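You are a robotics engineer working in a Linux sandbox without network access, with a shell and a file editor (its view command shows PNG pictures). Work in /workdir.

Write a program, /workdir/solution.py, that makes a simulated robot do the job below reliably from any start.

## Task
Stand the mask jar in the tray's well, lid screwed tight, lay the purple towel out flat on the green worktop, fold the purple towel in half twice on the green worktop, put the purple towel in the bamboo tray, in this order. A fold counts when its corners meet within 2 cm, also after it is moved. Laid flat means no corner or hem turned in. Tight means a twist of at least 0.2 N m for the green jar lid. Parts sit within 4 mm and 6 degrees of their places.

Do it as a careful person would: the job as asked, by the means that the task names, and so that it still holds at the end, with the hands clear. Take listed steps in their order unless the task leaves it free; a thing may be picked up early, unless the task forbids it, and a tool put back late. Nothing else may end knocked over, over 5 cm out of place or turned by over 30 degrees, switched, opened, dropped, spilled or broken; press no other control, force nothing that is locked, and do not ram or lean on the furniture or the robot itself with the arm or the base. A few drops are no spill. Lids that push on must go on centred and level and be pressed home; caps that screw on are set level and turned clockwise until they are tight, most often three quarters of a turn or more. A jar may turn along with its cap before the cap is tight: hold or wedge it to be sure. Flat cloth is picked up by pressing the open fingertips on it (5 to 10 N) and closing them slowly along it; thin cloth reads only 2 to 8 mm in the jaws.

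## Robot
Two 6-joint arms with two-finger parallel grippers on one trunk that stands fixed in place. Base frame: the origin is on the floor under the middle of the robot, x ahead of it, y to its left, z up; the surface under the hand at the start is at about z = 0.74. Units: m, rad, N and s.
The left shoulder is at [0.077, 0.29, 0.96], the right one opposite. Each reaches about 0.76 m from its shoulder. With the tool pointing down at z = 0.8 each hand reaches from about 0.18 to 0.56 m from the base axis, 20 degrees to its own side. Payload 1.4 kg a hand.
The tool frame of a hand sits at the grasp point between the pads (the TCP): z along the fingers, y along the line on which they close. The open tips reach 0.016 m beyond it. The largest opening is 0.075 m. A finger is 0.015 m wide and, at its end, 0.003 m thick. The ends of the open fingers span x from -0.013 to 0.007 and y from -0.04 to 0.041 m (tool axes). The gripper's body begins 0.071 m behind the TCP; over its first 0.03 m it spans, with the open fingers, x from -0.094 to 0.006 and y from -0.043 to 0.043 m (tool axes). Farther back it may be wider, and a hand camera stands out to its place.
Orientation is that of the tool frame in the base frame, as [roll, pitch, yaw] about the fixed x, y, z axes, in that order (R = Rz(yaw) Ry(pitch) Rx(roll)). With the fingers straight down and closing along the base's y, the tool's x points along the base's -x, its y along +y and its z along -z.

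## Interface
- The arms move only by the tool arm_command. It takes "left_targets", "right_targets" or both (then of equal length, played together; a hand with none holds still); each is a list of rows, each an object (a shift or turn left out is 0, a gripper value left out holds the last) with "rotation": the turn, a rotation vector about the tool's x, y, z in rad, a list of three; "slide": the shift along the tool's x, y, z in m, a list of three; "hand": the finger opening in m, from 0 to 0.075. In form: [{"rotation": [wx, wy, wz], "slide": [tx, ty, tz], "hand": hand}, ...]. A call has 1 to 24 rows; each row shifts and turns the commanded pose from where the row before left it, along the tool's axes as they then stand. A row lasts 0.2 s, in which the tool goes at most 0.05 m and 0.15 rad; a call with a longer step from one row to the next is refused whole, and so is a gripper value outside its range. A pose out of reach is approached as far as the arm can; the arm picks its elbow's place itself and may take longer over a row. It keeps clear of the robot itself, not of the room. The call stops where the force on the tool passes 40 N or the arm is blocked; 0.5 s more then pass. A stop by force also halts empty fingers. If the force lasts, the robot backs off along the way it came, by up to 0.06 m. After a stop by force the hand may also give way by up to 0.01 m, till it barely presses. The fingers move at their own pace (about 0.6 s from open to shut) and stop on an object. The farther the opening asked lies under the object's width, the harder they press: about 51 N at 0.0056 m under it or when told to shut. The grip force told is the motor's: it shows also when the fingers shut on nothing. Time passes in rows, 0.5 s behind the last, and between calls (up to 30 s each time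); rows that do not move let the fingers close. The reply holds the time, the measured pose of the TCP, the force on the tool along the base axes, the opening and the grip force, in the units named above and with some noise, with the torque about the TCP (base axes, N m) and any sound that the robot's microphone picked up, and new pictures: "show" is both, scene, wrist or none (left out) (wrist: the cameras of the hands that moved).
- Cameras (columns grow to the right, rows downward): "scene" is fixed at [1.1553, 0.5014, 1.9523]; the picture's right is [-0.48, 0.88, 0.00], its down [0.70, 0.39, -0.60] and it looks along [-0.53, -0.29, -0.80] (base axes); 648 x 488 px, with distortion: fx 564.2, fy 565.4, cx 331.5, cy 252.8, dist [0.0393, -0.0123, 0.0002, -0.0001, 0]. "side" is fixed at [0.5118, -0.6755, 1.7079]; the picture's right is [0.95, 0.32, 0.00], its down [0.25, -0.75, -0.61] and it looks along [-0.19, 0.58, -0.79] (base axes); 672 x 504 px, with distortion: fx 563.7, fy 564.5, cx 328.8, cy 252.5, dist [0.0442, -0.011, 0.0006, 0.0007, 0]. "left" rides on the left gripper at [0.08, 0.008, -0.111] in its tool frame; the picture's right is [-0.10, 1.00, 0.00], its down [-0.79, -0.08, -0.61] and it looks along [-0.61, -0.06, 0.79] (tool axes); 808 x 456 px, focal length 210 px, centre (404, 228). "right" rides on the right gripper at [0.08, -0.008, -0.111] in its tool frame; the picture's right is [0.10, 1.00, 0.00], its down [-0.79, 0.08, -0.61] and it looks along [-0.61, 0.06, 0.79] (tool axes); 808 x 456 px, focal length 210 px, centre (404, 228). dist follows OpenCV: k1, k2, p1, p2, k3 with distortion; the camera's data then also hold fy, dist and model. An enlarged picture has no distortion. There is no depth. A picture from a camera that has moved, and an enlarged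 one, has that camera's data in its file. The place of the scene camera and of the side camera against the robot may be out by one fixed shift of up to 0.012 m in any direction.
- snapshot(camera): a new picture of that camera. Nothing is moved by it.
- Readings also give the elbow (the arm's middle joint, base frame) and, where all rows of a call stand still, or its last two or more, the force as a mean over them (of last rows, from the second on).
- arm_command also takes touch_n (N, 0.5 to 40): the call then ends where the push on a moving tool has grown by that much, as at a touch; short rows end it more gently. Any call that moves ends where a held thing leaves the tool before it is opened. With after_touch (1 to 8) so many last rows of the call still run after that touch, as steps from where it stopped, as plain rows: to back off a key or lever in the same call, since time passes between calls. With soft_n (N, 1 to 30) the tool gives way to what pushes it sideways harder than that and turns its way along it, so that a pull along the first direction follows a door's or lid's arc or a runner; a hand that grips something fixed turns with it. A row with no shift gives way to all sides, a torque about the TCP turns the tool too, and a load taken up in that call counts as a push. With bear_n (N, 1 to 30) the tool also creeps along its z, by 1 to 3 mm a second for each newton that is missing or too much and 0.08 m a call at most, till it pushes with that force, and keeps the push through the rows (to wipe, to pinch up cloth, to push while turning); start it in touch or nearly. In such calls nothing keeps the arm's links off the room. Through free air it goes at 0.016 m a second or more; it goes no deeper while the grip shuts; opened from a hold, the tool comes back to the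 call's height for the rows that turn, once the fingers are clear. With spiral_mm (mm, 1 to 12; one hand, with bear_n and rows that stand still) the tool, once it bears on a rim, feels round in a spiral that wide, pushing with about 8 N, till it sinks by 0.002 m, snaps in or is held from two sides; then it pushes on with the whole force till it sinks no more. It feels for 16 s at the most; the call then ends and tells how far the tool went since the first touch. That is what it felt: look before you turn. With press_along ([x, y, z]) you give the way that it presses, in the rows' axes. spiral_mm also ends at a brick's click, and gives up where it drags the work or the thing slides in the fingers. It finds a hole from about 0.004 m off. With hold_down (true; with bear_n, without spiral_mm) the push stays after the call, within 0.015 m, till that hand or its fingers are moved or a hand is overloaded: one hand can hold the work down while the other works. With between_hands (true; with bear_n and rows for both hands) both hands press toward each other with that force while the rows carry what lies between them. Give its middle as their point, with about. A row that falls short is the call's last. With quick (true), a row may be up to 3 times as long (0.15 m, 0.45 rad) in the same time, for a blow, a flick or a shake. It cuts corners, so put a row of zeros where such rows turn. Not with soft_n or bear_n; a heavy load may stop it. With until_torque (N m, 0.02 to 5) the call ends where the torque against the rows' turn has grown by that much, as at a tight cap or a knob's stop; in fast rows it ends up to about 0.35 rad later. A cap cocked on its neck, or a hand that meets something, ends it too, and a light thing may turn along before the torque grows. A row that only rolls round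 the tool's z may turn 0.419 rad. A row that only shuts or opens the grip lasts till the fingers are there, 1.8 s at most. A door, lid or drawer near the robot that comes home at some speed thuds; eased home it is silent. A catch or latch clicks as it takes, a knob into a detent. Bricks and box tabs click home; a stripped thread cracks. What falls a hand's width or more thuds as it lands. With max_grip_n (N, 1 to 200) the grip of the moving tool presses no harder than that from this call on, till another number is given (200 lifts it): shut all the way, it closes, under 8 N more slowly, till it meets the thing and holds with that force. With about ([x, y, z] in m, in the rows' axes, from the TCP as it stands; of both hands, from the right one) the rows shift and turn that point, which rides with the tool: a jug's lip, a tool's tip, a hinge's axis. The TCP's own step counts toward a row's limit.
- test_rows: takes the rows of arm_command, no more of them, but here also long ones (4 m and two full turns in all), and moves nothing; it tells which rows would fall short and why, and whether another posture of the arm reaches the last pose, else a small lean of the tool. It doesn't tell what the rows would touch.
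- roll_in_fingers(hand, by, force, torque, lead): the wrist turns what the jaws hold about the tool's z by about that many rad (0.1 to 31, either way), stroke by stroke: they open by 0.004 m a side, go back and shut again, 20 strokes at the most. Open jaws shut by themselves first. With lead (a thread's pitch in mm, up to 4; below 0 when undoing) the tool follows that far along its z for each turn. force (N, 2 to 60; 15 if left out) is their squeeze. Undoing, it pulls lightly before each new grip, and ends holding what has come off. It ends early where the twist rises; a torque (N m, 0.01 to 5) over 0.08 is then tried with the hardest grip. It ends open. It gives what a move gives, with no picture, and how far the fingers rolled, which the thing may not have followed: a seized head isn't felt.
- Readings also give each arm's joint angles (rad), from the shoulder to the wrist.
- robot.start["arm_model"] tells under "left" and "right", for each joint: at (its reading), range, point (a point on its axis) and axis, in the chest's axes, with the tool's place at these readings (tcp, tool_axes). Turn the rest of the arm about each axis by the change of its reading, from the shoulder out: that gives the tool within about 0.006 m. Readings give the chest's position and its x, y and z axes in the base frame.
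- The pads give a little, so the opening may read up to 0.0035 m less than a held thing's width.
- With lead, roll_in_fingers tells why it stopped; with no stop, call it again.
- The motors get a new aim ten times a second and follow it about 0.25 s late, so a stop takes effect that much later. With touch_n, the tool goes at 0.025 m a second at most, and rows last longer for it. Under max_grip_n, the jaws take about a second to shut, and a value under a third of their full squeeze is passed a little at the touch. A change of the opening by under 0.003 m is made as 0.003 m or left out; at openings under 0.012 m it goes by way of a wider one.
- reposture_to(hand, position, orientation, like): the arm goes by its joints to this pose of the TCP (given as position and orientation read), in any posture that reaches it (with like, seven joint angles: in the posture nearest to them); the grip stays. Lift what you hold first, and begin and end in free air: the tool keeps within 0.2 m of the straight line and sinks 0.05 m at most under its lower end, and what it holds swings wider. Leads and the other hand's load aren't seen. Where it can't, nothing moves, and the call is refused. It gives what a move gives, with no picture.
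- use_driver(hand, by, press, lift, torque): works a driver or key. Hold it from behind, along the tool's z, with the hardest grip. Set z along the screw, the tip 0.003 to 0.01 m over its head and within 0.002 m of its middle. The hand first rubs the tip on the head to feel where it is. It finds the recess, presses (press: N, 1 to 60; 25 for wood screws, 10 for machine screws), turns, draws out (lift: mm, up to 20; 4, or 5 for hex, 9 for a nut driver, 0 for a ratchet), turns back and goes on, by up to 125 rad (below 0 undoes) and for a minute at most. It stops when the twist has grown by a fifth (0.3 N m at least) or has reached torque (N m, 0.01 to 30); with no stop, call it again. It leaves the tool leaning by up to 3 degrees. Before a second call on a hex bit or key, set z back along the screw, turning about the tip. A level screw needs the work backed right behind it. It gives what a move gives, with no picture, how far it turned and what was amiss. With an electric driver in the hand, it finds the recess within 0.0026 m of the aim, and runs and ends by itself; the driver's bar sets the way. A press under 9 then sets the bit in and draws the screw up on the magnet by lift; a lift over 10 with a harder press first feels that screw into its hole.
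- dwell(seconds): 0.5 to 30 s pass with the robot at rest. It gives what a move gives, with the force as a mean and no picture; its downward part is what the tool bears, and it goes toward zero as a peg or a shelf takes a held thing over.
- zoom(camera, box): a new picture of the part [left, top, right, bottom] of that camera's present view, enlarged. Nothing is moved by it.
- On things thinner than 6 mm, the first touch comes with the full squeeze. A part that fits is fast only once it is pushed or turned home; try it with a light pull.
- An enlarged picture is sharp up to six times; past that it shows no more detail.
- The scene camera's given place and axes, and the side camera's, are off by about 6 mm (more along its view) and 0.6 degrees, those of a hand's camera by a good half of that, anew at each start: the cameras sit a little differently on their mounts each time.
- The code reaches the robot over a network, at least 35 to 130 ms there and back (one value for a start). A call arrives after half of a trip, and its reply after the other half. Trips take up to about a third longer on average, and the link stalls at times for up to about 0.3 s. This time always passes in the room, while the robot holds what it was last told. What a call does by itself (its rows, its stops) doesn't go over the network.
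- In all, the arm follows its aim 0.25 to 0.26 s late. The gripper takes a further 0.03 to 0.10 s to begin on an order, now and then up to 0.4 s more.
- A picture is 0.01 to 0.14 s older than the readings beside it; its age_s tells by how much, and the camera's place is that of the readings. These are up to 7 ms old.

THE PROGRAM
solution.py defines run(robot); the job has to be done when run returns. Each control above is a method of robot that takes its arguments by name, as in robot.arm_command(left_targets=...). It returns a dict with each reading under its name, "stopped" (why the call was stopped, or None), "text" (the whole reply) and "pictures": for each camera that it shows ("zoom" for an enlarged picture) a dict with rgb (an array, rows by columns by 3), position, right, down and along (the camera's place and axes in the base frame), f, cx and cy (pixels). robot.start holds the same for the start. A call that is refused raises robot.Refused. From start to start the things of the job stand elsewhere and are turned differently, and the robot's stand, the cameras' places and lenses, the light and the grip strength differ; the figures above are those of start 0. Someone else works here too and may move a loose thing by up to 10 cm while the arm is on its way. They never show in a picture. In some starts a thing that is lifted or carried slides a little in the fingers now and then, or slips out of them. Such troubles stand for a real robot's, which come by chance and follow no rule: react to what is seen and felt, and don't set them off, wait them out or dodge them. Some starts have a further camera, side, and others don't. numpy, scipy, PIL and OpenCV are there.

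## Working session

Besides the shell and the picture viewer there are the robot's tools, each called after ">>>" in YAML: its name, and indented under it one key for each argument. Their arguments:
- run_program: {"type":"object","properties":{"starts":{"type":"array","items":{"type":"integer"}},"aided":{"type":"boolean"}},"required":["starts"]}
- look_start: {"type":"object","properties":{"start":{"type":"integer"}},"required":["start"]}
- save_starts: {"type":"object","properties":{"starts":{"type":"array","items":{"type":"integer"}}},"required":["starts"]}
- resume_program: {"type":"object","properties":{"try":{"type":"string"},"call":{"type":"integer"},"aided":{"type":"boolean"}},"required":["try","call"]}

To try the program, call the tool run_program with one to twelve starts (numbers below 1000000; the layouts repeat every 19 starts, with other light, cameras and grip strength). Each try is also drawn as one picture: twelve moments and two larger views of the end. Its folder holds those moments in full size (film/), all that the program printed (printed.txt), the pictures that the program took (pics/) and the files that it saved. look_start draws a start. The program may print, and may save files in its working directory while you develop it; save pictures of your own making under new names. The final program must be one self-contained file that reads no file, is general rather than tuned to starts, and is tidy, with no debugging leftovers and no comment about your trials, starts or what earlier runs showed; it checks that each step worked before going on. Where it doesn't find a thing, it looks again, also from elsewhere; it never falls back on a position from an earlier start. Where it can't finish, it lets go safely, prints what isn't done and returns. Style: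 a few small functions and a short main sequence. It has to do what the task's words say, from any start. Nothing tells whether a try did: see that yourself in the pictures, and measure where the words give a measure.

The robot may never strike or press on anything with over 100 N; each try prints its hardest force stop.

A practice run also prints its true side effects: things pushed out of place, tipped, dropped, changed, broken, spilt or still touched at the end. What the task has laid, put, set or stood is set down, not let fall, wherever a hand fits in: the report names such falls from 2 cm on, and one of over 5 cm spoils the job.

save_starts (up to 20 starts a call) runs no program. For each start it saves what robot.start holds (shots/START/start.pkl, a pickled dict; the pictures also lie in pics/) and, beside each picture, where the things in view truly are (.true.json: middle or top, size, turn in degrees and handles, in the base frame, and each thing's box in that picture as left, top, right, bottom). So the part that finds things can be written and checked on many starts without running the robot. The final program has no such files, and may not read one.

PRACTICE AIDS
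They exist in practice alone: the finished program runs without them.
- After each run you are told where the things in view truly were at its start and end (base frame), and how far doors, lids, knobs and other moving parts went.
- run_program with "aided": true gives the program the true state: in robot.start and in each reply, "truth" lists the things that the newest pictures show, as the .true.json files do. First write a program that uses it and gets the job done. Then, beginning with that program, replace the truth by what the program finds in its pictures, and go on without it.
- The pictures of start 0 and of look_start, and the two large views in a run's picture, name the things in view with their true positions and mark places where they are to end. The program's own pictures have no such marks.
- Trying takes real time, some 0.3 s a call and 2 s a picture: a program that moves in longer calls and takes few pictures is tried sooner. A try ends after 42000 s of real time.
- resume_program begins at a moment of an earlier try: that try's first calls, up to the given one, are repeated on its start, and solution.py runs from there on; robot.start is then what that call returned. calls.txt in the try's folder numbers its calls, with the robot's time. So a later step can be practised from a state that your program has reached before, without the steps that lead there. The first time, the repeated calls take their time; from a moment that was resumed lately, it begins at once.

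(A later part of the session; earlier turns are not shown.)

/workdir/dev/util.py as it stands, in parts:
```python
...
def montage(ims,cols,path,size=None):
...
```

```bash
cd /workdir/dev; cat harness.py; cat mz.py mm.py; ls ../runs/058_start29
```

```text
import pickle, os, time
np.set_printoptions(suppress=True, precision=1, linewidth=200)
OUT = open('dev.txt', 'w')
def say(*a):
    print(*a, file=OUT, flush=True)
class Counting:
    def __init__(s, r): s.watch = 0; s.r = r; s.n = 0; s.truth = {}; s.note(r.start)
    def note(s, reply):
        for t in reply.get('truth') or []: s.truth[t['name']] = t
    def __getattr__(s, k):
        f = getattr(s.r, k)
        if k in ('start', 'Refused'): return f
        def g(**kw):
            if k=='arm_command' and 'show' not in kw and getattr(s,'watch',0): kw['show']='wrist'
            s.n += 1; reply = f(**kw); s.note(reply)
            odd = [l[:300] for l in reply['text'].split('\n') if not l.startswith(('left_', 'right_', 'chest', 't:', 'left joints allow', 'right joints allow', 'stops so far', 'picture'))]
            if odd and k not in ('snapshot', 'zoom', 'test_rows'): say('  !', s.n, k, odd)
            return reply
        return g
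def save_state(b, **extra):
    st = dict(arms=[{k: v for k, v in a.__dict__.items() if k not in('reply','load')} for a in b.arms], top=b.worktop.numbers, n=b.robot.n, truth=b.robot.truth,
              extra={**getattr(b, 'extra', {}), **extra}, model=b.start0)
    b.extra = st['extra']
    pickle.dump(st, open(f'state_{b.robot.n}.pkl', 'wb')); pass
def begin(robot, state=None):
    r = Counting(robot)
    if state is None:
        b = Body(r); b.start0 = {k: v for k, v in robot.start.items() if k != 'pictures'}; b.views = survey(b)
        keep_all('views',b.views)
        T = r.truth; c = T.get('green worktop', {}).get('top'); w = b.worktop
        b.extra = {}
        if c:
            mid = np.array([w.far - .305 - .003, (w.left + w.right) / 2 + .001]); b.extra['gauge'] = (np.array(c[:2]), mid, w.numbers[0])
        save_state(b); return b
    st = pickle.load(open(state, 'rb')); b = Body.__new__(Body); b.robot = r; r.n = st['n']; r.truth = {**st['truth'], **r.truth}
    b.left, b.right = b.arms = Arm.__new__(Arm), Arm.__new__(Arm)
    for a, d in zip(b.arms, st['arms']): a.__dict__.update(d)
    b.worktop = Worktop(st['top']); b.extra = st['extra']; b.start0 = st['model']; b.reply = robot.start
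    if 'left_position' in robot.start: b.take(robot.start)
    return b
def mine(b, p):
    c, mid, yaw = b.extra['gauge']; p = np.array(p, float); out = p.copy()
    out[..., :2] = (p[..., :2] - c + mid) @ turn([0, 0, yaw])[:2, :2].T; return out
def true_of(b, name, key='centre'): return mine(b, b.robot.truth[name][key])
def keep(name, v):
    d = dict(rgb=v.rgb, focal=v.focal, centre=v.centre, place=v.place, axes=v.axes, colour=v.arm.colour, arm=v.arm.side if v.arm else None)
    pickle.dump(d, open(name + '.view', 'wb'))
def tell(b, arm, tag=''):
    r = b.reply; s = arm.side
    say(b.robot.n, tag, 't', r['t'], 'p', (arm.pose[0] - TOP * UP) * 1e3, 'F', r.get(s + '_mean force', r[s + '_wrist_force']), 'Tq', r[s + '_wrist_torque'], 'gap', r[s + '_finger_gap'], r[s + '_grip_force'], 'miss', (arm.measured[0] - arm.aim[0]) * 1e3)
def box(c,r,h): return np.array([[c[0]+i*r,c[1]+j*r,TOP+k*h] for i in(-1,1) for j in(-1,1) for k in(0,1)])
def towel(b,tag=''):
    t=b.robot.truth['purple towel'];c=mine(b,t['own_corners'])
    say('   towel',tag,((c-TOP*UP)*1e3).round().astype(int).tolist(),'top',round(t['top_z']-TOP,3),'open',t['lies_open'],'sides',norm(c-np.roll(c,-1,0))*1e3,{k:v for k,v in t.items() if k not in('name','centre','corners','top_z','own_corners','lies_open','box')})
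    return c
def shot(b,name,cam='scene'):
    r=b.robot.snapshot(camera=cam);cv2.imwrite(name+'.png',r['pictures'][cam]['rgb'][...,::-1])
def pinch0(b,spots,opening=.04,depth=.004,rows=5):
    b.move({a:[(at(p,.06),F)] for a,(p,F) in spots.items()},hand=opening,rest=0)
    b.move({a:[(at(p,.03),F),(at(p,depth),F)] for a,(p,F) in spots.items()},rest=2,step=.015)
    for a in spots: tell(b,a,'pressed')
    b.send({a:[{'hand':h} for h in np.linspace(opening,0,rows+1)[1:].tolist()]+[{}] for a in spots},show='wrist')
    for a in spots: tell(b,a,'shut')
def depth(a,p,force): return force*norm(np.array(p[:2])-a.points[1][:2])**2/60
def pinch1(b,spots,opening=.05,force=8,layers=1,grip=30,above=.06):
    h=.018+.003*layers
    b.move({a:[(at(p,above),F)] for a,(p,F) in spots.items()},hand=opening,rest=0)
    b.move({a:[(at(p,h+.012),F),(at(p,h-depth(a,p,force)),F)] for a,(p,F) in spots.items()},rest=1,step=.015)
    for a in spots: tell(b,a,'pressed')
    b.send({a:[{'hand':0},{}] for a in spots},max_grip_n=grip)
    for a in spots: tell(b,a,'shut')
def fold1(b,c):
    L,R=b.arms;far={R:c[1,:2],L:c[2,:2]}
    P={a:far[a]+[-.033,-a.sign*.014] for a in b.arms}
    F=lambda a:facing(-a.sign*np.pi/2)
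    pinch1(b,{a:(P[a],F(a)) for a in b.arms},opening=.045)
    yc=(P[L][1]+P[R][1])/2
    def both(*path,**k): return b.move({a:[(at([x if x else P[a][0],yc+a.sign*.208 if x else P[a][1]],h),F(a)) for x,h in path] for a in b.arms},**k)
    both((0,.04),(.48,.2),(.52,.31),step=.03,rest=2)
    both((.44,.26),(.31,.13),step=.03,rest=1);shot(b,'f1a');c=towel(b)
    free={R:c[0,:2],L:c[3,:2]}
    def fin(*path,**k): return b.move({a:[(at(free[a]+[dx,-a.sign*.011],h),F(a)) for dx,h in path] for a in b.arms},**k)
    fin((-.11,.105),(-.065,.06),(-.048,.035),(-.048,.012),step=.02);shot(b,'f1b');towel(b);tell(b,L);tell(b,R)
    fin((-.014,.012),step=.006,hand=(.004,.07));tell(b,L);tell(b,R)
    fin((-.014,.06),(-.06,.16));shot(b,'f1c');return towel(b,'FOLD1')
def spread(c): return "spread %.0f"%(max(norm(c[i,:2]-c[j,:2]) for i in range(4) for j in range(i))*1e3)
def purple(v): return norm(v.tint-[-.54,-.78])<.35
def rect_of(b,views,h=.008):
    g=Grid();m=largest(g.share(views,lambda v:purple(v)&(v.beside_hand()>0),h)[0]>.3)
    r=cv2.minAreaRect((g.points[m]*1e3).astype(np.float32));p=cv2.boxPoints(r)/1e3
    say('rect',(p*1e3).round().tolist());return p
def scoop_pose(arm,point,way,tilt,h,opening=OPEN,flip=1):
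    F=facing(heading(way)-flip*np.pi/2,0,flip*tilt)
    low=-np.sign(F[2,1])
    return at(point,h)-F@[0,low*(opening/2+.003),TIP],F
def crease_pose(pin,way,gap,tilt,h,flip=1):
    F=facing(heading(way)-flip*np.pi/2,0,flip*tilt)
    return at(pin,h)-F@[0,flip*(gap/2+.0015),TIP],F
def crease_grip(b,arm,e,way,D=.05,t0=.15,t1=.15,force=7,flip=1,n=14):
    pin=e+D*way;h=.012-depth(arm,pin,force)
    b.go(arm,crease_pose(pin,way,OPEN,t0,.07,flip),hand=OPEN,rest=0)
    b.go(arm,crease_pose(pin,way,OPEN,t0,.035,flip),crease_pose(pin,way,OPEN,t0,h,flip),step=.012);tell(b,arm,'pressed')
    gaps=np.linspace(OPEN,.018,n+1)[1:]
    rows,arm.aim=arm.rows_to([crease_pose(pin,way,g,t,h,flip) for g,t in zip(gaps,np.linspace(t0,t1,n+1)[1:])])
    for r,g in zip(rows,gaps): r['hand']=float(g)
    b.send({arm:rows});tell(b,arm,'narrow')
    b.send({arm:[{'hand':0},{}]},max_grip_n=30);tell(b,arm,'shut')
def pattern(b,u,tag=''):
    t=b.robot.truth['purple towel'];c=mine(b,t['own_corners']);d=(c[:,:2]-c[:,:2].mean(0))*1e3;u=toward(u)
    say('   ',tag,'at',(c.mean(0)[:2]*1e3).round(),'along',(d@u).round(),'across',(d@[-u[1],u[0]]).round(),'z',((c[:,2]-TOP)*1e3).round(),spread(c),'top',round(t['top_z']-TOP,3))
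    return c
def stack(b,u,tag='',order=(1,0,3,2)):
    t=b.robot.truth['purple towel'];c=mine(b,t['own_corners'])[list(order)];d=(c[:,:2]-c[:,:2].mean(0))*1e3;u=toward(u);I=lambda a:np.round(a).astype(int).tolist()
    say(tag,'at',I(c.mean(0)[:2]*1e3),'along',I(d@u),'across',I(d@[-u[1],u[0]]),'z',I((c[:,2]-TOP)*1e3),spread(c))
    return c
def rpy(arm):
    F=arm.pose[1];z=F[:,2];return np.round([np.arcsin(z[0]),np.arcsin(z[1]),heading(-F[:,0])],2).tolist()
def flip2(b,D=.05,w=.03,s=.03,tilt=0.,pitch=.15,rim=-.253,pics=True):
    L,R=b.arms;c=towel(b)
    b.go(L,(at([.3,.33],.22),facing(0)))
    u=unit(c[2:,:2].mean(0)-c[:2,:2].mean(0));n=np.array([u[1],-u[0]]);A=heading(n)
    P=c[:2,:2].mean(0)-w*n+(D-.039)*u
    pinch1(b,{R:(P,facing(A,pitch,.1))},opening=.075,layers=2,force=11);towel(b)
    if pics: keep('p',look(b,R,box(R.pose[0],.05,.04)))
    def go(*path,**k): return b.go(R,*[(at(p,h),facing(A,pitch,r)) for p,h,r in path],**k)
    go((P,.04,.1),([P[0],rim+.0],.13,0),([P[0],rim-.05],.19,0),step=.025);c=towel(b)
    if pics: shot(b,'s2')
    E=c[2:,:2].mean(0);u=toward(np.pi/2);n=toward(0);A=0
    T=E-w*n
    go((T-.22*u,.17,0),(T-.15*u,.155,0),step=.025);c=towel(b);E=c[2:,:2].mean(0);T=E-w*n
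    if pics: shot(b,'s3');keep('q',look(b,R))
    go((T-.09*u,.11,-tilt/2),(T-s*u,.055,-tilt),step=.02);towel(b);tell(b,R);say(rpy(R))
    if pics: shot(b,'s4');keep('r',look(b,R,box(R.pose[0],.06,.04)))
    b.send({R:[{'hand':.075},{}]});shot(b,'s5');stack(b,np.pi/2,'open',(2,3,0,1))
    go((T+(.05-s)*u,.055,-tilt),step=.015)
    go((T+(.04-s)*u,.12,0),(T-.1*u-.03*n,.2,0));shot(b,'s6');return stack(b,np.pi/2,'FOLD2',(2,3,0,1))
def grab(b,arm,e,way,D=.055,tilt=.15,force=7):
    P=e+(D-.039)*way
    pinch1(b,{arm:(P,facing(heading(way)-np.pi/2,0,tilt))},opening=.075,layers=2.5,force=force)
    return P
def flip1(b,D=.035,w=.022,s=.02,shear=.007,goal=.45,op=.055,pics=True,hold=False):
    L,R=b.arms;c=towel(b);c=c[:,:2]
    o=np.argsort(c[:,0]);near=c[o[:2]][np.argsort(-c[o[:2],1])];fi=o[2:][np.argsort(-c[o[2:],1])]
    P={a:near[k]+[D-op/2-.0015,-a.sign*w] for k,a in enumerate(b.arms)}
    F=lambda a,r=0:facing(-a.sign*np.pi/2,0,a.sign*r)
    pinch1(b,{a:(P[a],F(a,.06)) for a in b.arms},opening=op,force=8);towel(b)
    if pics: keep('f1p',look(b,L,box(L.pose[0],.05,.04)))
    def both(f,*path,**k): return b.move({a:[(at(f[a]+[dx,0],h),F(a)) for dx,h in path] for a in b.arms},**k)
    both(P,(0,.04),step=.025,rest=0)
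    G={a:np.array([goal-.2,P[a][1]]) for a in b.arms}
    both(G,(0,.11),step=.025);c=towel(b)[:,:2]
    if pics: shot(b,'f1a')
    T={a:c[fi[k]]+[0,shear-a.sign*(w+.002)] for k,a in enumerate(b.arms)}
    both(T,(-.14,.105),(-.09,.09),(-.055,.06),(-s,.045),step=.02);towel(b);tell(b,L);tell(b,R)
    if pics: shot(b,'f1b');keep('f1q',look(b,L,box(L.pose[0],.05,.04)))
    if hold: return T
    b.send({a:[{'hand':.075},{}] for a in b.arms})
    both(T,(0,.045),(0,.1),(-.1,.18));shot(b,'f1c');return towel(b,'FOLD1')
def into_tray(b,c,A,near,yc,D=.06,w=.035,pics=True):
    L,R=b.arms;O=(2,3,0,1);u=toward(A);n=toward(A-np.pi/2)
    P=c[:,:2].mean(0)-w*n-(D-.039)*u
    pinch1(b,{R:(P,facing(A-np.pi/2,.25,-.15))},opening=.075,layers=2.5,force=12)
    def go(name,*path,**k):
        b.go(R,*[(at([x,y],h),facing(np.radians(a),0,r)) for x,y,h,a,r in path],**{'step':.02,**k})
        if name and pics: shot(b,name);stack(b,np.radians(path[-1][3]+90),name,O)
    y=yc+.065-w;a=np.degrees(A)-90
    go('',(*P,.06,a,0),(P[0]-.02,P[1]-.05,.15,0,0),(.37,-.15,.25,0,0))
    go('t2',(near+.2,y,.25,90,0),(near+.24,y,.245,90,0),rest=3)
    go('t3',(near+.24,y,.215,90,0),(near+.175,y,.18,90,0),(near+.11,y,.11,90,0),(near+.07,y,.055,90,0))
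    b.send({R:[{'hand':.075},{}]});go('t4',(near+.069,y,.055,90,0))
    go('t5',(near+.035,y,.06,90,.2),(near+.01,y,.07,90,.45),step=.012);tell(b,R)
    go('',(near+.04,y,.13,90,.3),(.36,-.15,.2,0,0),step=.035);shot(b,'t6');stack(b,np.pi,'END',O)

def keep_all(name,views):
    pickle.dump([dict(rgb=v.rgb, focal=v.focal, centre=v.centre, place=v.place, axes=v.axes, colour=v.arm.colour, arm=v.arm.side) for v in views],open(name+'.pkl','wb'))
TR={'n':0,'b':None}
def mosaic(b,shape,views,name):
    g=Grid((.17,-.33),(.75,.4),.0012);acc=np.zeros(g.shape+(3,));W=np.zeros(g.shape)
    for v in views:
        w=g.warp(v,v.clear&(v.beside_hand()>0),.004)**4/(1e-3+(norm(g.points-v.place[:2])/(v.place[2]-TOP))**2+.1)**6+1e-12*g.warp(v,v.clear,.004)
        acc+=w[...,None]*g.warp(v,v.rgb,.004);W+=w
    I=np.clip(acc/np.maximum(W,1e-20)[...,None]*1.2,0,255).astype(np.uint8)
    cs,_=cv2.findContours((shape.grid.read(shape.mask,g.points)>.5).astype(np.uint8),cv2.RETR_EXTERNAL,cv2.CHAIN_APPROX_NONE);cv2.drawContours(I,cs,-1,(255,255,0),1)
    if 'purple towel' in b.robot.truth and 'gauge' in b.extra:
        for k,p in enumerate(g.index(mine(b,b.robot.truth['purple towel']['own_corners']))): cv2.circle(I,(int(p[1]),int(p[0])),3,[(255,0,0),(0,255,255),(255,255,255),(0,0,0)][k],-1)
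    cv2.imwrite(name+'.png',I[::-1,::-1,::-1])
def tw(b):
    if 'purple towel' not in b.robot.truth or 'gauge' not in b.extra: return ''
    t=b.robot.truth['purple towel'];c=mine(b,t['own_corners'])
    return f"{((c-TOP*UP)*1e3).round().astype(int).tolist()} open {t['lies_open']} top {round((t['top_z']-TOP)*1e3)}".replace(', ',' ')
def trace(tag,*a):
    b=TR['b'];out=[]
    if tag=='held' or b is None: return
    if tag=='shot': shot(b,f's{b.robot.n+1}');say(b.robot.n,'shot',tw(b));return
    if tag=='shape':
        mosaic(b,a[0],a[1],f'o{b.robot.n}');keep_all(f'views_{b.robot.n}',a[1]);save_state(b);say(b.robot.n,'shape %.2f'%(a[0].area/LENGTH/WIDTH),tw(b),*a[2:]);return
    if a and isinstance(a[0],View):
        v,th,pose=a[:3];I=v.rgb.copy()
        for p in v.pixels(pose[0]+th.points@pose[1].T): cv2.circle(I,(int(p[0]+.5),int(p[1]+.5)),1,(255,0,0),-1)
        TR['n']+=1;cv2.imwrite(f"m{TR['n']}.png",I[::-1,::-1,::-1]);keep(f"m{TR['n']}",v);out.append(f"[m{TR['n']}] {th.name}")
        a=((pose[0]-TOP*UP),)+a[3:]
    for x in a:
        if isinstance(x,Arm):
            r=b.reply;out.append(f"{x.side[0]} {np.round((x.pose[0]-TOP*UP)*1e3).astype(int).tolist()} {rpy(x)} Fz {r[x.side+'_wrist_force'][2]} gap {x.gap*1e3:.1f}".replace(', ',' '))
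        elif isinstance(x,tuple): out.append(str(np.round((x[0]-TOP*UP)*1e3,1)))
        elif isinstance(x,np.ndarray): out.append(str(np.round(x*1e3,1)))
        elif isinstance(x,float): out.append(f'{x:.4g}' if abs(x)<.1 else f'{x:.2f}')
        else: out.append(str(x))
    say(b.robot.n,tag,*out)
    if tag=='step': save_state(b,tight=b.tight);keep_all(f'views_{b.robot.n}',b.views)
    T=b.robot.truth
    if getattr(b.robot,'watch',0) and tag in('turned','down','lid above seat','tight','seated','aligned') and 'mask jar' in T:
        say('      true',*[f"{n[-3:]} {np.round((true_of(b,n)-TOP*UP)*1e3).astype(int)} yaw {T[n]['yaw']} tilt {T[n]['tilt']}" for n in('green jar lid','mask jar')])
def find_state(robot):
    import glob
    if robot.start['t']==0: return None
    j=np.r_[np.array(robot.start['left_joint angles'])[JOINTS],np.array(robot.start['right_joint angles'])[JOINTS]]
    for f in sorted(glob.glob('/workdir/runs/0[5-9]*/state_*.pkl')+glob.glob('/workdir/runs/[1-9]*/state_*.pkl')):
        try: st=pickle.load(open(f,'rb'))
        except Exception: continue
        if abs(np.r_[st['arms'][0]['joints'],st['arms'][1]['joints']]-j).max()<1e-6: say('from',f);return f
    raise RuntimeError('no state')
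_begin=begin
def begin(*a):
    if len(a)==1: a=(a[0],find_state(a[0]))
    b=_begin(*a);TR['b']=b
    for arm in b.arms: arm.__dict__.setdefault('lost',False);arm.__dict__.setdefault('load',None)
    return b

def tr(b,tag):
    b.robot.snapshot(camera='left');T=b.robot.truth
    l,j=np.array(T['green jar lid']['centre']),np.array(T['mask jar']['centre'])
    say('   TRUE',tag,'lid-jar',(l-j)*1e3,'jar',j*1e3,'tilt',T['green jar lid']['tilt'],T['mask jar']['tilt'])
import sys
from util import *
run=sys.argv[1];cols=int(sys.argv[2]);l,t,r,b=map(int,sys.argv[3].split(','));ims=[]
for n in sys.argv[4:]:
    if n.endswith('.v'):
        i=pickle.load(open(f'/workdir/runs/{run}/{n}iew','rb'))['rgb'][::-1,::-1];H,W=i.shape[:2];w=int(H*(r-l)/(b-t));x=max(0,(W-w)//2)
        ims.append(cv2.resize(i[:,x:x+w],(r-l,b-t),interpolation=cv2.INTER_AREA))
    else: ims.append(cv2.imread(f'/workdir/runs/{run}/{n}.png')[t:b,l:r,::-1])
montage(ims,cols,'/workdir/pics/m.png')
import sys
from util import *
run=sys.argv[1];cols=int(sys.argv[2]);w=int(sys.argv[3])
montage([cv2.imread(f'/workdir/runs/{n if "/" in n else run+"/"+n}.png')[...,::-1] for n in sys.argv[4:]],cols,'/workdir/pics/m.png',size=(w,w*456//808))
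calls.txt
dev.txt
film
film.png
o128.png
o136.png
o143.png
o162.png
o169.png
o185.png
pics
printed.txt
s155.png
s157.png
s177.png
s180.png
solution.py
state_128.pkl
state_136.pkl
state_143.pkl
state_162.pkl
state_169.pkl
state_185.pkl
views_128.pkl
views_136.pkl
views_143.pkl
views_162.pkl
views_169.pkl
views_185.pkl
```

```bash
cd /workdir/dev; cat parts/c_things.py parts/d_jar.py; cat ../runs/058_start29/dev.txt; cat util.py | head -60
```

```text
# ---------------------------------------------------------------- finding the jar, its lid and the tray

def is_lid(view):
    return (view.tint[..., 0] > 0.14) & (view.tint[..., 1] > 0.03)


def is_jar(view):
    return (abs(view.tint - [-0.2, -0.07]) < [0.13, 0.19]).all(-1)


def is_cream(view):
    return norm(view.tint - [-0.11, 0.06]) < 0.07


def is_tray(view):
    return (view.tint[..., 0] < -0.17) & (view.tint[..., 1] > 0.05)


def is_towel(view):
    return (view.tint[..., 0] < -0.22) & (view.tint[..., 1] < -0.34)


class Round:
    """A round thing: the height at which it is held, and its circular edges as radius, height and the colour inside."""

    def __init__(self, name, level, circles):
        self.name, self.level, self.tests = name, level, [circle[2] for circle in circles]
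        angles = np.linspace(0, 2 * np.pi, 48, endpoint=False)
        self.circle = np.repeat(np.arange(len(circles)), len(angles))
        self.outward = np.tile(np.c_[np.cos(angles), np.sin(angles), 0 * angles], (len(circles), 1))
        radius, height = np.array([circle[:2] for circle in circles])[self.circle].T
        self.points = radius[:, None] * self.outward + height[:, None] * UP
        self.height = height.max()


LID = Round("the lid", 0.009, [(0.0271, 0.0128, is_lid), (0.0275, 0.0, is_lid)])
OPEN_JAR = Round("the jar", 0.022, [(0.0238, 0.048, is_jar), (0.0205, 0.048, is_jar), (0.027, 0.036, is_jar), (0.0265, 0.001, is_jar)])
SHUT_JAR = Round("the closed jar", 0.043, [(0.0271, 0.052, is_lid), (0.0275, 0.039, is_lid), (0.0265, 0.001, is_jar)])
JAR_FROM_BELOW = Round("the jar", 0.015, [(0.0271, 0.052, is_lid), (0.0275, 0.039, is_lid), (0.0265, 0.001, lambda view: view.clear)])
WELL = Round("the well", 0.02, [(0.0333, 0.0225, is_tray), (0.0302, 0.0225, is_tray), (0.028, 0.0195, is_tray), (0.028, 0.005, is_tray)])


def spot(body, thing, needed=True):
    """Where the last look round showed the lid's green or, in the open jar, the cream."""
    grid = Grid(cell=0.003)
    share = grid.share(body.views, is_cream if thing is OPEN_JAR else is_lid, thing.height - 0.005)[0]
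    share = ndimage.white_tophat(ndimage.gaussian_filter(share, 1), round(0.08 / grid.cell))
    score = ndimage.gaussian_filter(share, 0.012 / grid.cell) * (body.worktop.room(grid.points) > 0.01)
    if score.max() > (0.3 if thing is OPEN_JAR else 0.2):
        return grid.points.reshape(-1, 2)[score.argmax()]
    if needed:
        raise Failed(f"{thing.name} was not found")
    return None


def match(view, thing, poses, ways, reach, hidden):
    """Shifts each pose of a thing along two ways till its circles lie on edges of the view; gives the best, and how well."""
    colours = np.array([test(view) for test in thing.tests])
    scale, corner = view.focal / norm(poses[0][0] - view.place), np.array(view.rgb.shape[1::-1]) - 1
    for step, count in ((0.001, round(reach / 0.001)), (0.00025, 5)):
        logs = np.log(cv2.GaussianBlur(view.rgb.astype(np.float32), (0, 0), 0.7 + 0.5 * step * scale) + 20)
        logs[hidden] = np.nan
        steps = step * np.arange(-count, count + 1)
        shifts, found = np.stack(np.meshgrid(steps, steps), -1).reshape(-1, 2) @ ways, []
        for place, axes in poses:
            deep, *sides = (view.pixels(place + shifts[:, None] + (thing.points + side * thing.outward) @ axes.T)
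                            for side in (-0.0015, -step - 0.0003, step + 0.0003))
            inner, outer = (cv2.remap(logs, np.float32(side), None, cv2.INTER_LINEAR, borderValue=(np.nan,) * 3) for side in sides)
            column, row = np.moveaxis(np.clip(deep + 0.5, 0, corner).astype(int), -1, 0)
            scores = np.nan_to_num(np.sqrt(norm(inner - outer)) * colours[thing.circle, row, column] - 0.22).mean(1)
            found.append(((place + shifts[scores.argmax()], axes), scores.max() - 0.1 * norm(turn_between(poses[0][1], axes))))
        poses = [pose for pose, _ in found]
    return max(found, key=lambda one: one[1])


def outline(view, thing, pose):
    """The part of the view that a thing covers."""
    corners = cv2.convexHull(np.int32(view.pixels(pose[0] + (thing.points + 0.001 * thing.outward) @ pose[1].T)))
    return cv2.fillConvexPoly(np.zeros(view.rgb.shape[:2], np.uint8), corners, 1) > 0


def surroundings(point, top, bottom=0.0):
    return np.array([at(point, height) + [x, y, 0] for x in (-0.045, 0.045) for y in (-0.045, 0.045) for height in (bottom, top)])


def measure(view, thing, point, height=0.0, hidden=False, reach=0.017):
    """Just where an upright thing is that is expected near a point."""
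    hidden = hidden | ~view.clear
    pose, score = match(view, thing, [(at(point, height), np.eye(3))], np.eye(3)[:2], reach, hidden)
    shown = outline(view, thing, pose) & ~hidden
    share = (np.any([test(view) for test in thing.tests], axis=0) & shown).sum() / (shown.sum() + 1)
    trace("measure", view, thing, pose, score, share)
    if share + score < 0.7:
        raise Failed(f"{thing.name} isn't where it was seen")
    return pose[0][:2]


def find_tray(body):
    """The middle of the tray's far end, and the way from its big compartment to there."""
    grid = Grid()
    mask = grid.share([view for view in body.views if view.arm is body.right], is_tray, 0.026)[0] > 0.8
    mask &= body.worktop.room(grid.points) > -0.005
    mask = largest(ndimage.binary_opening(ndimage.binary_closing(mask, iterations=3), iterations=3))
    if mask.sum() * grid.cell ** 2 < 0.04:
        raise Failed("the tray was not found")
    corners = cv2.boxPoints(cv2.minAreaRect(np.float32(grid.points[mask] * 1000))) / 1000
    along = max(corners[1] - corners[0], corners[2] - corners[1], key=norm)
    along = along * np.sign(along[0])
    return corners.mean(0) + along / 2, unit(along)


def clearance(body, places, others):
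    """How far places lie from the towel, the tray and the round things at the other points."""
    grid = Grid(cell=0.004)
    taken = (grid.share(body.views, is_towel, 0.01)[0] > 0.5) | (grid.share(body.views, is_tray, 0.02)[0] > 0.6)
    taken = ndimage.binary_opening(taken, iterations=2)
    room = grid.read(ndimage.distance_transform_edt(~taken) * grid.cell, places)
    return np.min([room] + [norm(places - point) - 0.028 for point in others], axis=0)


# ---------------------------------------------------------------- the jar

PAD = np.array([-0.002, 0.0, 0.01])          # the middle of the fingertips' pads, in the tool's axes
LID_SET = 0.042                              # height of the lid's lower edge as it lies on the neck
WELL_FLOOR = 0.005
MEETING = np.array([0.35, 0.24]), 0.17       # where, and how high, both hands hold the jar
SIDE_START = at([0.3, -0.05], 0.22), facing(1.15, 0.8)
SWINGS = np.array(sorted(np.arange(-1.65, 1.66, 0.15), key=abs))
TIGHT = 0.4                                  # the twist at which the lid is left


class Hold:
    """How a thing sits in a hand: its foot in the tool's axes, and the hand's pitch with the thing upright."""

    def __init__(self, thing, pitch, foot=None):
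        self.thing, self.pitch = thing, pitch
        self.foot = PAD - thing.level * facing(0, pitch)[2] if foot is None else foot

    def tool(self, point, height, yaw):
        """The tool's pose at which the thing stands upright with its foot at this height."""
        axes = facing(yaw, self.pitch)
        return at(point, height) - axes @ self.foot, axes

    def pose(self, tool, tilt=0.0):
        """The thing's pose, if it has swung between the pads by tilt."""
        swing = turn([0, tilt, 0])
        return tool[0] + tool[1] @ (PAD + swing @ (self.foot - PAD)), tool[1] @ swing @ facing(0, self.pitch).T

    def note(self, tool, pose):
        up = pose[1][:, 2] @ tool[1]
        self.foot, self.pitch = (pose[0] - tool[0]) @ tool[1] * [1, 0, 1], np.arctan2(-up[0], -up[2])


def holds_round(arm):
    return 0.048 < arm.gap < 0.058


def outward(arm, point):
    return heading(point - arm.points[0, :2])


def yaws(body, arm, hold, point, height, spare=0.0):
    """The yaws at which the hand can set its thing down at a point, or by spare beyond it; the most outward first."""
    point = point + spare * toward(outward(arm, point))
    for yaw in outward(arm, point) + SWINGS:
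        if body.fits(arm, hold.tool(point, height + 0.04, yaw), hold.tool(point, height, yaw)):
            yield yaw


def choose(choices, what):
    for choice in choices:
        return choice
    raise Failed(f"no way was found to {what}")


def holds(body, arm, thing, point, goal, others):
    """The holds and yaws that serve at the point and at the goal: first the upright ones with room for the fingers."""
    angles = outward(arm, point) + SWINGS
    across = 0.042 * toward(angles + np.pi / 2).T
    room = np.minimum(*clearance(body, np.array([point + across, point - across]), others))
    costs = 60 * np.maximum(0, 0.016 - room) + 0.05 * abs(SWINGS)
    pitches = [pitch for pitch in np.arange(-0.48, 0.95, 0.12) if any(True for _ in yaws(body, arm, Hold(thing, pitch), *goal, 0.015))]
    for _, pitch, yaw in sorted((abs(pitch) + cost, pitch, yaw) for pitch in pitches for cost, yaw in zip(costs, angles)):
        hold = Hold(thing, pitch)
        poses = [hold.tool(point + spare * toward(outward(arm, point)), 0, yaw) for spare in (-0.008, 0.012)]
        in_sight = poses[0][0][0] + poses[0][1][0] @ (CAMERA - 0.03 * UP) > BAR
        if in_sight and all(body.fits(arm, shifted(backed_off(pose, 0.05), 0.04 * UP), pose) for pose in poses):
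            yield hold, yaw


def check_hold(body, arm, hold, view=None):
    """Looks how the thing sits in the fingers now."""
    if not holds_round(arm):
        raise Failed(f"{hold.thing.name} isn't in the hand")
    tool = arm.pose
    place, axes = hold.pose(tool)
    view = view or look(body, arm, place + 1.5 * hold.thing.points @ axes.T)
    tilts = np.r_[0:0.1:0.025, -0.025:-0.1:-0.025, 0.1:0.5:0.05, -0.1:-0.5:-0.05]
    pose, score = match(view, hold.thing, [hold.pose(tool, tilt) for tilt in tilts], tool[1].T[::2], 0.008, ~view.clear)
    trace("hold", view, hold.thing, pose, score, hold.pitch, hold.foot)
    hold.note(tool, pose)
    trace("held", hold.pitch, hold.foot)
    return pose


def close_on(body, arm, hold, point, yaw):
    """Finds a thing from just above it, and shuts the fingers on it."""
    thing = hold.thing
    above = (thing.height - thing.level + 0.025) / np.cos(hold.pitch)
    body.travel({arm: backed_off(hold.tool(point, 0, yaw), above)}, height=0.12, hand=OPEN, rest=2)
    point = measure(look(body, arm, surroundings(point, thing.height)), thing, point)
    pose = hold.tool(point, 0, yaw)
    body.settle(arm, backed_off(pose, above - 0.015), backed_off(pose, 0.006), pose)
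    trace("at", arm, pose)
    hold.note(arm.pose, (at(point, 0), np.eye(3)))
    body.grip([arm], 0)
    if not holds_round(arm):
        raise Failed(f"the fingers missed {thing.name}")
    return point


def pick(body, arm, thing, point, goal, others=()):
    hold, yaw = choose(holds(body, arm, thing, point, goal, others), f"take {thing.name}")
    trace("pick", thing.name, hold.pitch, yaw)
    point = close_on(body, arm, hold, point, yaw)
    arm.load = hold, point
    body.go(arm, hold.tool(point, 0.025, yaw), step=0.015, rest=2)
    check_hold(body, arm, hold)
    return hold


def carry(body, arm, hold, point, height, yaw):
    """Takes a held thing to hover at a point, no higher than what lies on the way demands."""
    start = hold.pose(arm.pose)[0][:2]
    crosses = clearance(body, np.linspace(start, point, 30), ()).min() < 0.035
    goal = hold.tool(point, height, yaw)
    body.travel({arm: goal}, height=goal[0][2] - TOP - height + (0.11 if crosses else 0.065), step=0.03, rest=2)


def align(body, arm, hold, target, point, yaw):
    """Brings a held thing just over a target, after a look past it at the target; gives where that is."""
    height = target.height + 0.02
    past = next(point + by * toward(yaw) for by in (0.05, 0.035, 0.02, 0)
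                if by == 0 or body.fits(arm, hold.tool(point + by * toward(yaw), height, yaw)))
    carry(body, arm, hold, past, height, yaw)
    view = look(body, arm, np.r_[surroundings(point, target.height), surroundings(past, height + hold.thing.height)])
    point = measure(view, target, point, hidden=outline(view, hold.thing, check_hold(body, arm, hold, view)))
    body.go(arm, hold.tool(point, height, yaw), step=0.02)
    return point


def press(body, arm, hold, point, height, yaw, force):
    """Lowers a held thing onto its seat; gives how far above the seat it stays."""
    body.settle(arm, hold.tool(point, height - arm.give(point, force), yaw))
    return hold.pose(arm.pose)[0][2] - TOP - height


def seat(body, arm, hold, target, point, height, yaw):
    """Lowers a held thing into its seat in a target; where it stays on the rim, tries round about."""
    point = align(body, arm, hold, target, point, yaw) - 0.001 * toward(outward(arm, point))
    for shift in (0, *(0.0025 * toward(yaw + sixth * np.pi / 3) for sixth in (3, 0, 2, 5, 1, 4))):
        body.settle(arm, *(hold.tool(point + shift, target.height + gap, yaw) for gap in (0.009, 0.005, 0.002)))
        above = press(body, arm, hold, point + shift, height, yaw, 3)
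        trace("seat", target.name, above, hold.pose(arm.pose)[0][:2] - point)
        if above < (target.height - height) / 2:
            arm.load = None
            return hold.pose(arm.pose)[0][:2]
    raise Failed(f"{hold.thing.name} did not go home")


def let_go(body, arm):
    """Takes the push off a thing, opens the fingers and draws them off it."""
    body.go(arm, arm.pose)
    body.grip([arm], OPEN)
    arm.load = None
    body.go(arm, backed_off(arm.aimed, 0.045))


def set_down(body, arm, hold, point):
    yaw = choose(yaws(body, arm, hold, point, 0), f"set {hold.thing.name} down")
    carry(body, arm, hold, point, 0.02, yaw)
    check_hold(body, arm, hold)
    body.settle(arm, hold.tool(point, 0.006, yaw))
    trace("down", press(body, arm, hold, point, 0, yaw, 3))
    let_go(body, arm)


def free_spot(body, cost, others=()):
    """The place on the worktop with room for the jar and the fingers that costs least."""
    places = Grid((0.28, -0.3), (0.6, 0.5), 0.01).points.reshape(-1, 2)
    room = np.minimum(clearance(body, places, others), body.worktop.room(places))
    return places[np.argmin(cost(places) + 20 * np.maximum(0, 0.06 - room))]


def outside_zone(body, places, margin=0.0):
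    """How far places lie outside the zone in which the left hand can turn freely while it points down."""
    distance = norm(places - body.left.points[0, :2])
    beyond = np.maximum.reduce([distance - 0.41, 0.29 - places[..., 0], places[..., 1] - body.worktop.left + 0.045])
    return np.maximum(0, beyond + margin)


def twist(body, arm, centre, angle, **options):
    """Turns the hand clockwise about the upright through centre, by the angle or as far as it can."""
    poses, (place, axes) = [], arm.aimed
    for swing in (turn(-part * UP) for part in np.sign(angle) * np.arange(0.12, abs(angle) + 0.01, 0.12)):
        pose = at(centre, 0) + swing @ (place - at(centre, 0)), swing @ axes
        if not body.fits(arm, shifted(pose, (arm.pose[0] - place) * UP)):
            break
        poses.append(pose)
    return 0.12 * len(poses), body.go(arm, *poses, **options)


def put_lid_on(body, lid, jar):
    """Sets the lid on the neck and turns it till the jar, pressed on the worktop, turns along."""
    arm = body.left
    hold = pick(body, arm, LID, lid, (jar, LID_SET), [jar])
    yaw = choose(sorted(yaws(body, arm, hold, jar, LID_SET, 0.01), reverse=True), "set the lid on")
    jar = seat(body, arm, hold, OPEN_JAR, jar, LID_SET, yaw)
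    press(body, arm, hold, jar, LID_SET, yaw, 10)
    turned = twist(body, arm, jar, 3)[0]
    trace("turned", turned, arm)
    while turned < 5:
        jar = hold.pose(arm.pose)[0][:2]
        let_go(body, arm)
        hold = Hold(SHUT_JAR, 0.0)
        yaw = choose(sorted(yaws(body, arm, hold, jar, 0, 0.01), reverse=True), "turn the lid")
        jar = close_on(body, arm, hold, jar, yaw)
        press(body, arm, hold, jar, 0, yaw, 14)
        turned += max(1, twist(body, arm, jar, 3)[0])
        trace("turned", turned, arm)
    let_go(body, arm)


def steady_jar(body, hold):
    """The right hand takes the jar's body from the side, while the left one holds it by the lid."""
    arm, foot = body.right, hold.pose(body.left.pose)[0]
    point, height, axes = foot[:2], foot[2] - TOP, facing(1.15, np.pi / 2)
    body.travel({arm: SIDE_START}, hand=OPEN, rest=0)
    body.settle(arm, *(backed_off((foot + 0.015 * UP, axes), by) for by in (0.07, 0.045)))
    point = measure(look(body, arm, surroundings(point, height + 0.06, height)), JAR_FROM_BELOW, point, height, reach=0.012)
    body.settle(arm, *(backed_off((at(point, height + 0.015), axes), by) for by in (0.02, 0.006, 0)))
    trace("side", arm, point - foot[:2])
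    body.grip([arm], 0)
    trace("side", arm, body.left)
    if not holds_round(arm):
        raise Failed("the right hand missed the jar")
    body.move({arm: [arm.pose] for arm in body.arms}, rest=2)


def draw_away(body):
    """The right hand lets go of the jar's body and leaves."""
    arm = body.right
    body.grip([arm], OPEN)
    body.go(arm, backed_off(arm.aimed, 0.07), SIDE_START, station(arm, REST))


def twist_felt(body):
    return (body.reply["left_wrist_torque"][2] - body.reply["right_wrist_torque"][2]) / 2


def screw_home(body, hold):
    """One stroke of the left hand against the right one; gives whether the lid is tight."""
    arm, start = body.left, body.left.aimed
    trace("stroke", arm, body.right)
    if twist(body, arm, hold.pose(arm.aimed)[0], 2.2, step=0.02, until_torque=0.25)[1]:
        for _ in range(12):
            trace("tight", twist_felt(body), arm, body.right)
            if twist_felt(body) > TIGHT:
                return True
            body.send({arm: [{"rotation": [0, 0, 0.05]}, {}]})
            arm.aim = arm.aim[0], arm.aim[1] @ turn([0, 0, 0.05])
    body.grip([arm], OPEN)
    body.go(arm, start)
    body.settle(arm, hold.tool(*MEETING, heading(-start[1][:, 0])))
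    body.grip([arm], 0)
    return False


def tighten(body, jar):
    """Lifts the jar by its lid and screws that tight against the other hand; gives how the jar is then held."""
    arm = body.left
    hold = pick(body, arm, SHUT_JAR, jar, MEETING)
    carry(body, arm, hold, *MEETING, 1.3)
    check_hold(body, arm, hold)
    steady_jar(body, hold)
    tight = any(screw_home(body, hold) for _ in range(4))
    draw_away(body)
    check_hold(body, arm, hold)
    if not tight:
        raise Failed("the lid did not get tight")
    return hold


def shared_spot(body):
    return free_spot(body, lambda places: np.maximum(*(norm(places - arm.points[0, :2]) for arm in body.arms)))


def move(body, thing, point, goal, others=()):
    set_down(body, body.left, pick(body, body.left, thing, point, (goal, 0), others), goal)


def bring_near(body, thing, point, others=()):
    move(body, thing, point, free_spot(body, lambda places: 8 * outside_zone(body, places, 0.015) + norm(places - point), others), others)


def stand_in_well(body, jar, well):
    arm = body.right
    hold = pick(body, arm, SHUT_JAR, jar, (well, WELL_FLOOR))
    seat(body, arm, hold, WELL, well, WELL_FLOOR, choose(yaws(body, arm, hold, well, WELL_FLOOR, 0.008), "reach the well"))
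    let_go(body, arm)


def jar_step(body):
    """Looks where the jar and its lid are and takes the next step; gives whether the closed jar stands in the well."""
    scan(body)
    lid = spot(body, LID)
    trace("step", lid)
    if (jar := spot(body, OPEN_JAR, needed=False)) is not None:
        body.tight = False
        if outside_zone(body, jar):
            bring_near(body, OPEN_JAR, jar, [lid])
        elif outside_zone(body, lid, -0.07):
            bring_near(body, LID, lid, [jar])
        else:
            put_lid_on(body, lid, jar)
        return False
    jar, (end, along) = spot(body, SHUT_JAR), find_tray(body)
    well, shared = end - 0.04 * along, shared_spot(body)
    if not body.tight and outside_zone(body, jar, -0.02):
        bring_near(body, SHUT_JAR, jar)
    elif not body.tight:
        hold, body.tight = tighten(body, jar), True
        set_down(body, body.left, hold, shared if any(True for _ in yaws(body, body.left, hold, shared, 0)) else jar)
    elif norm(jar - well) < 0.015:
        return True
    elif norm(jar - body.right.points[0, :2]) > norm(shared - body.right.points[0, :2]) + 0.03 and jar[1] > 0:
        move(body, SHUT_JAR, jar, shared)
    else:
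        stand_in_well(body, jar, well)
    return False


def put_back(body):
    """After a mishap: sets down what a hand still carries where it came from, and opens the hands."""
    if abs(body.right.pose[1][2, 2]) < 0.5:
        draw_away(body)
    for arm in body.arms:
        if arm.load and holds_round(arm):
            (hold, point), arm.load = arm.load, None
            set_down(body, arm, hold, point)
        elif arm.pose[0][2] < TOP + 0.1:
            let_go(body, arm)


def persist(body, step, tidy, times):
    """Repeats a step till it says that its part of the job is done."""
    for _ in range(times):
        try:
            if step(body):
                return
        except Failed as mishap:
            print("Trying again:", mishap)
            trace("FAILED", mishap)
            tidy(body)
    raise Failed("it did not work in all tries")
from /workdir/runs/055_start29/state_125.pkl
128 shape 0.24 [[362 18 3] [487 -81 3] [568 70 15] [356 34 37]] open 0.25 top 80
131 pinch l [457 38 38] [0.06 0.03 -0.62] Fz 14.0 gap 14.3
136 shape 0.28 [[333 -19 3] [480 -88 3] [521 79 4] [298 3 30]] open 0.3 top 63
136 grip [497.1  49.4] -0.51
139 pinch l [500 39 21] [0.2 -0.14 -0.51] Fz 10.3 gap 7.3
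143 shape 0.49 [[333 -20 3] [491 -85 3] [491 277 32] [422 83 25]] open 0.47 top 71
143 grip [474.1 -45.1] -0.15
146 pinch r [476 -44 19] [0.12 0.01 -0.17] Fz 9.9 gap 4.4
148 stretch 0.26 -0.004968 0.0062 0.0044
149 stretch 0.28 -0.003554 0.0062 0.0044
150 stretch 0.30 -0.002087 0.0062 0.0044
151 stretch 0.32 -0.00086 0.0062 0.0044
152 stretch 0.34 0.008136 0.0062 0.0044
153 stretch 0.36 0.01986 0.0064 0.0044
155 shot [[188 -147 61] [243 -151 274] [260 181 298] [167 41 213]] open 0.2 top 328
157 shot [[295 -160 3] [556 -159 7] [575 179 25] [398 49 12]] open 0.71 top 64
162 shape 0.82 [[290 -169 3] [563 -203 5] [579 219 10] [398 38 11]] open 0.81 top 27
162 grip [334.4  95.1] -0.05984
165 pinch l [335 96 20] [0.0 0.0 -0.06] Fz 8.3 gap 6.6
169 shape 0.65 [[223 -53 3] [480 -137 5] [584 220 11] [357 135 18]] open 0.75 top 50
169 grip [263.6 -29.7] -0.04748
173 pinch r [266 -25 18] [0.01 0.03 -0.07] Fz 5.4 gap 4.4
175 stretch 0.26 0.03721 0.0064 0.0044
177 shot [[582 -110 276] [670 -147 132] [696 111 72] [636 66 310]] open 0.16 top 324
180 shot [[261 -110 38] [498 -165 5] [559 217 23] [342 70 26]] open 0.69 top 43
185 shape 0.79 [[224 -100 3] [490 -160 5] [566 221 21] [326 95 9]] open 0.79 top 27
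wall 420.92759895324707
import json,pickle,numpy as np,cv2
def load(i): return pickle.load(open(f'/workdir/shots/{i}/start.pkl','rb'))
def truth(i):
    d={}
    for c in ['scene','side','left','right']:
        try: t=json.load(open(f'/workdir/shots/{i}/pics/000_{c}.true.json'))
        except FileNotFoundError: continue
        for k in t['things']: d.setdefault(k['name'],k)
    return d
def proj(p,X):
    X=np.atleast_2d(np.asarray(X,float))-np.asarray(p['position'])
    x=X@np.asarray(p['right']);y=X@np.asarray(p['down']);z=X@np.asarray(p['along'])
    x=x/z;y=y/z
    if 'dist' in p:
        k1,k2,p1,p2,k3=p['dist'];r=x*x+y*y;s=1+k1*r+k2*r*r+k3*r**3
        x,y=x*s+2*p1*x*y+p2*(r+2*x*x),y*s+p1*(r+2*y*y)+2*p2*x*y
    u=np.c_[p['cx']+p['f']*x,p['cy']+p.get('fy',p['f'])*y]
    u[z<0.01]=np.nan
    return u
def montage(ims,cols,path,size=None):
    if size: ims=[cv2.resize(i,size,interpolation=cv2.INTER_AREA) for i in ims]
    H=max(i.shape[0] for i in ims);W=max(i.shape[1] for i in ims)
    rows=(len(ims)+cols-1)//cols
    m=np.zeros((H*rows,W*cols,3),np.uint8)
    for j,i in enumerate(ims):
        if i.ndim==2: i=np.dstack([i]*3)
        m[(j//cols)*H:(j//cols)*H+i.shape[0],(j%cols)*W:(j%cols)*W+i.shape[1]]=i
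    cv2.imwrite(path,m[:,:,::-1])
def lview(path):
    import lib
    d=pickle.load(open(path,'rb'));v=lib.View.__new__(lib.View);v.__dict__.update(d);return v

def lviews(path):
    import lib
    out=[]
    for d in pickle.load(open(path,'rb')):
        v=lib.View.__new__(lib.View);v.__dict__.update(d);out.append(v)
    return out
def lstate(run,n=8):
    import lib
    st=pickle.load(open(f'/workdir/runs/{run}/state_{n}.pkl','rb'));b=lib.Body.__new__(lib.Body)
    b.left,b.right=b.arms=lib.Arm.__new__(lib.Arm),lib.Arm.__new__(lib.Arm)
    for a,d in zip(b.arms,st['arms']): a.__dict__.update(d)
    b.worktop=lib.Worktop(st['top']);b.truth=st['truth'];c,mid,yaw=st['extra']['gauge']
    def mine(p):
        p=np.array(p,float);o=p.copy();o[...,:2]=(p[...,:2]-c+mid)@lib.turn([0,0,yaw])[:2,:2].T;return o
    b.mine=mine;return b

import types
def fix(v):
    v.arm=types.SimpleNamespace(side=v.arm,colour=v.colour);v.focal=float(np.ravel(v.focal)[0]);return v
_lv,_lvs=lview,lviews
lview=lambda p:fix(_lv(p))
def lviews(p):
    import lib
    vs=[fix(v) for v in _lvs(p)]
    if p.endswith('/views.pkl'):
      for s in('left','right'):
        c=lib.worktop_colour([v for v in vs if v.arm.side==s])
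        for v in vs:
```

```bash
cd /workdir/dev; cat > mo.py <<'E'
import sys
from util import *
run=sys.argv[1];cols=int(sys.argv[2]);w=int(sys.argv[3])
import glob
def path(n):
    r,n=n.split('/') if '/' in n else (run,n)
    return glob.glob(f'/workdir/runs/{r}*/{n}.png')[0]
ims=[cv2.imread(path(n))[...,::-1] for n in sys.argv[4:]]
montage(ims,cols,'/workdir/pics/m.png',size=(w,w*ims[0].shape[0]//ims[0].shape[1]))
E
python3 mo.py 058 3 430 o128 o136 o143 o162 o169 o185
```

```text
(no output)
```

View /workdir/pics/m.png

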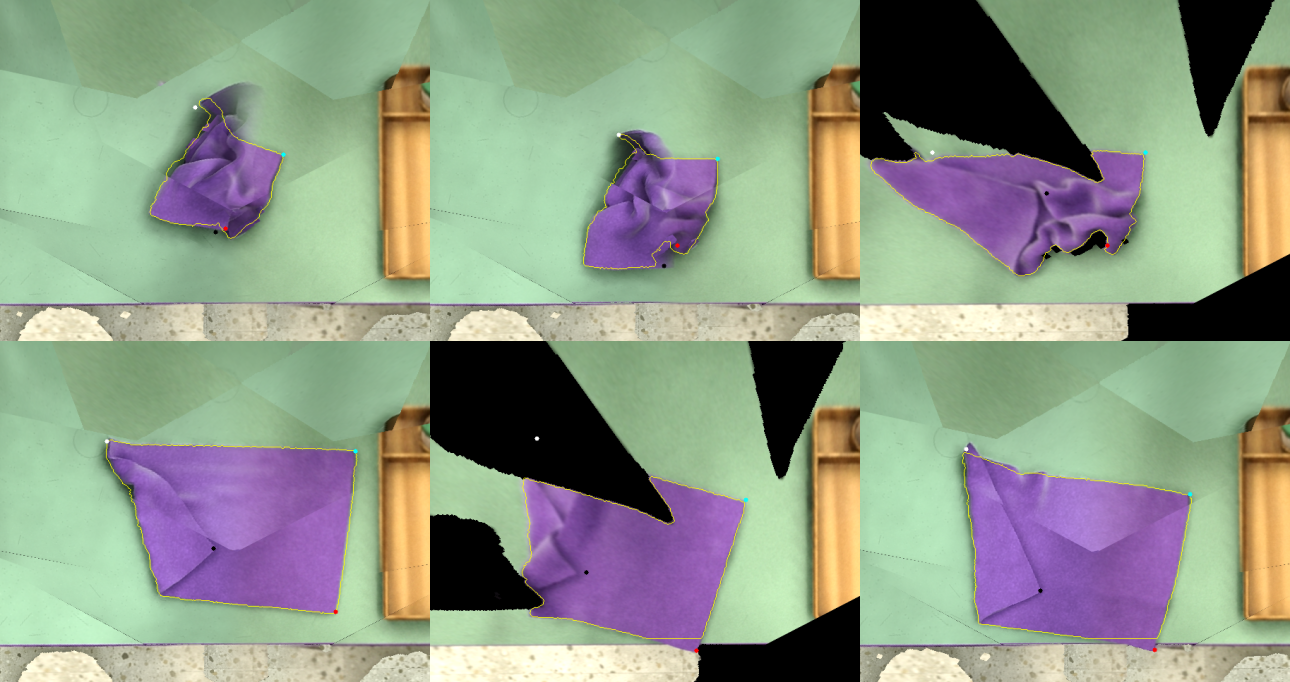

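```bash
cd /workdir/dev; python3 mo.py 058 2 560 s155 s157 s177 s180
```

```text
(no output)
```

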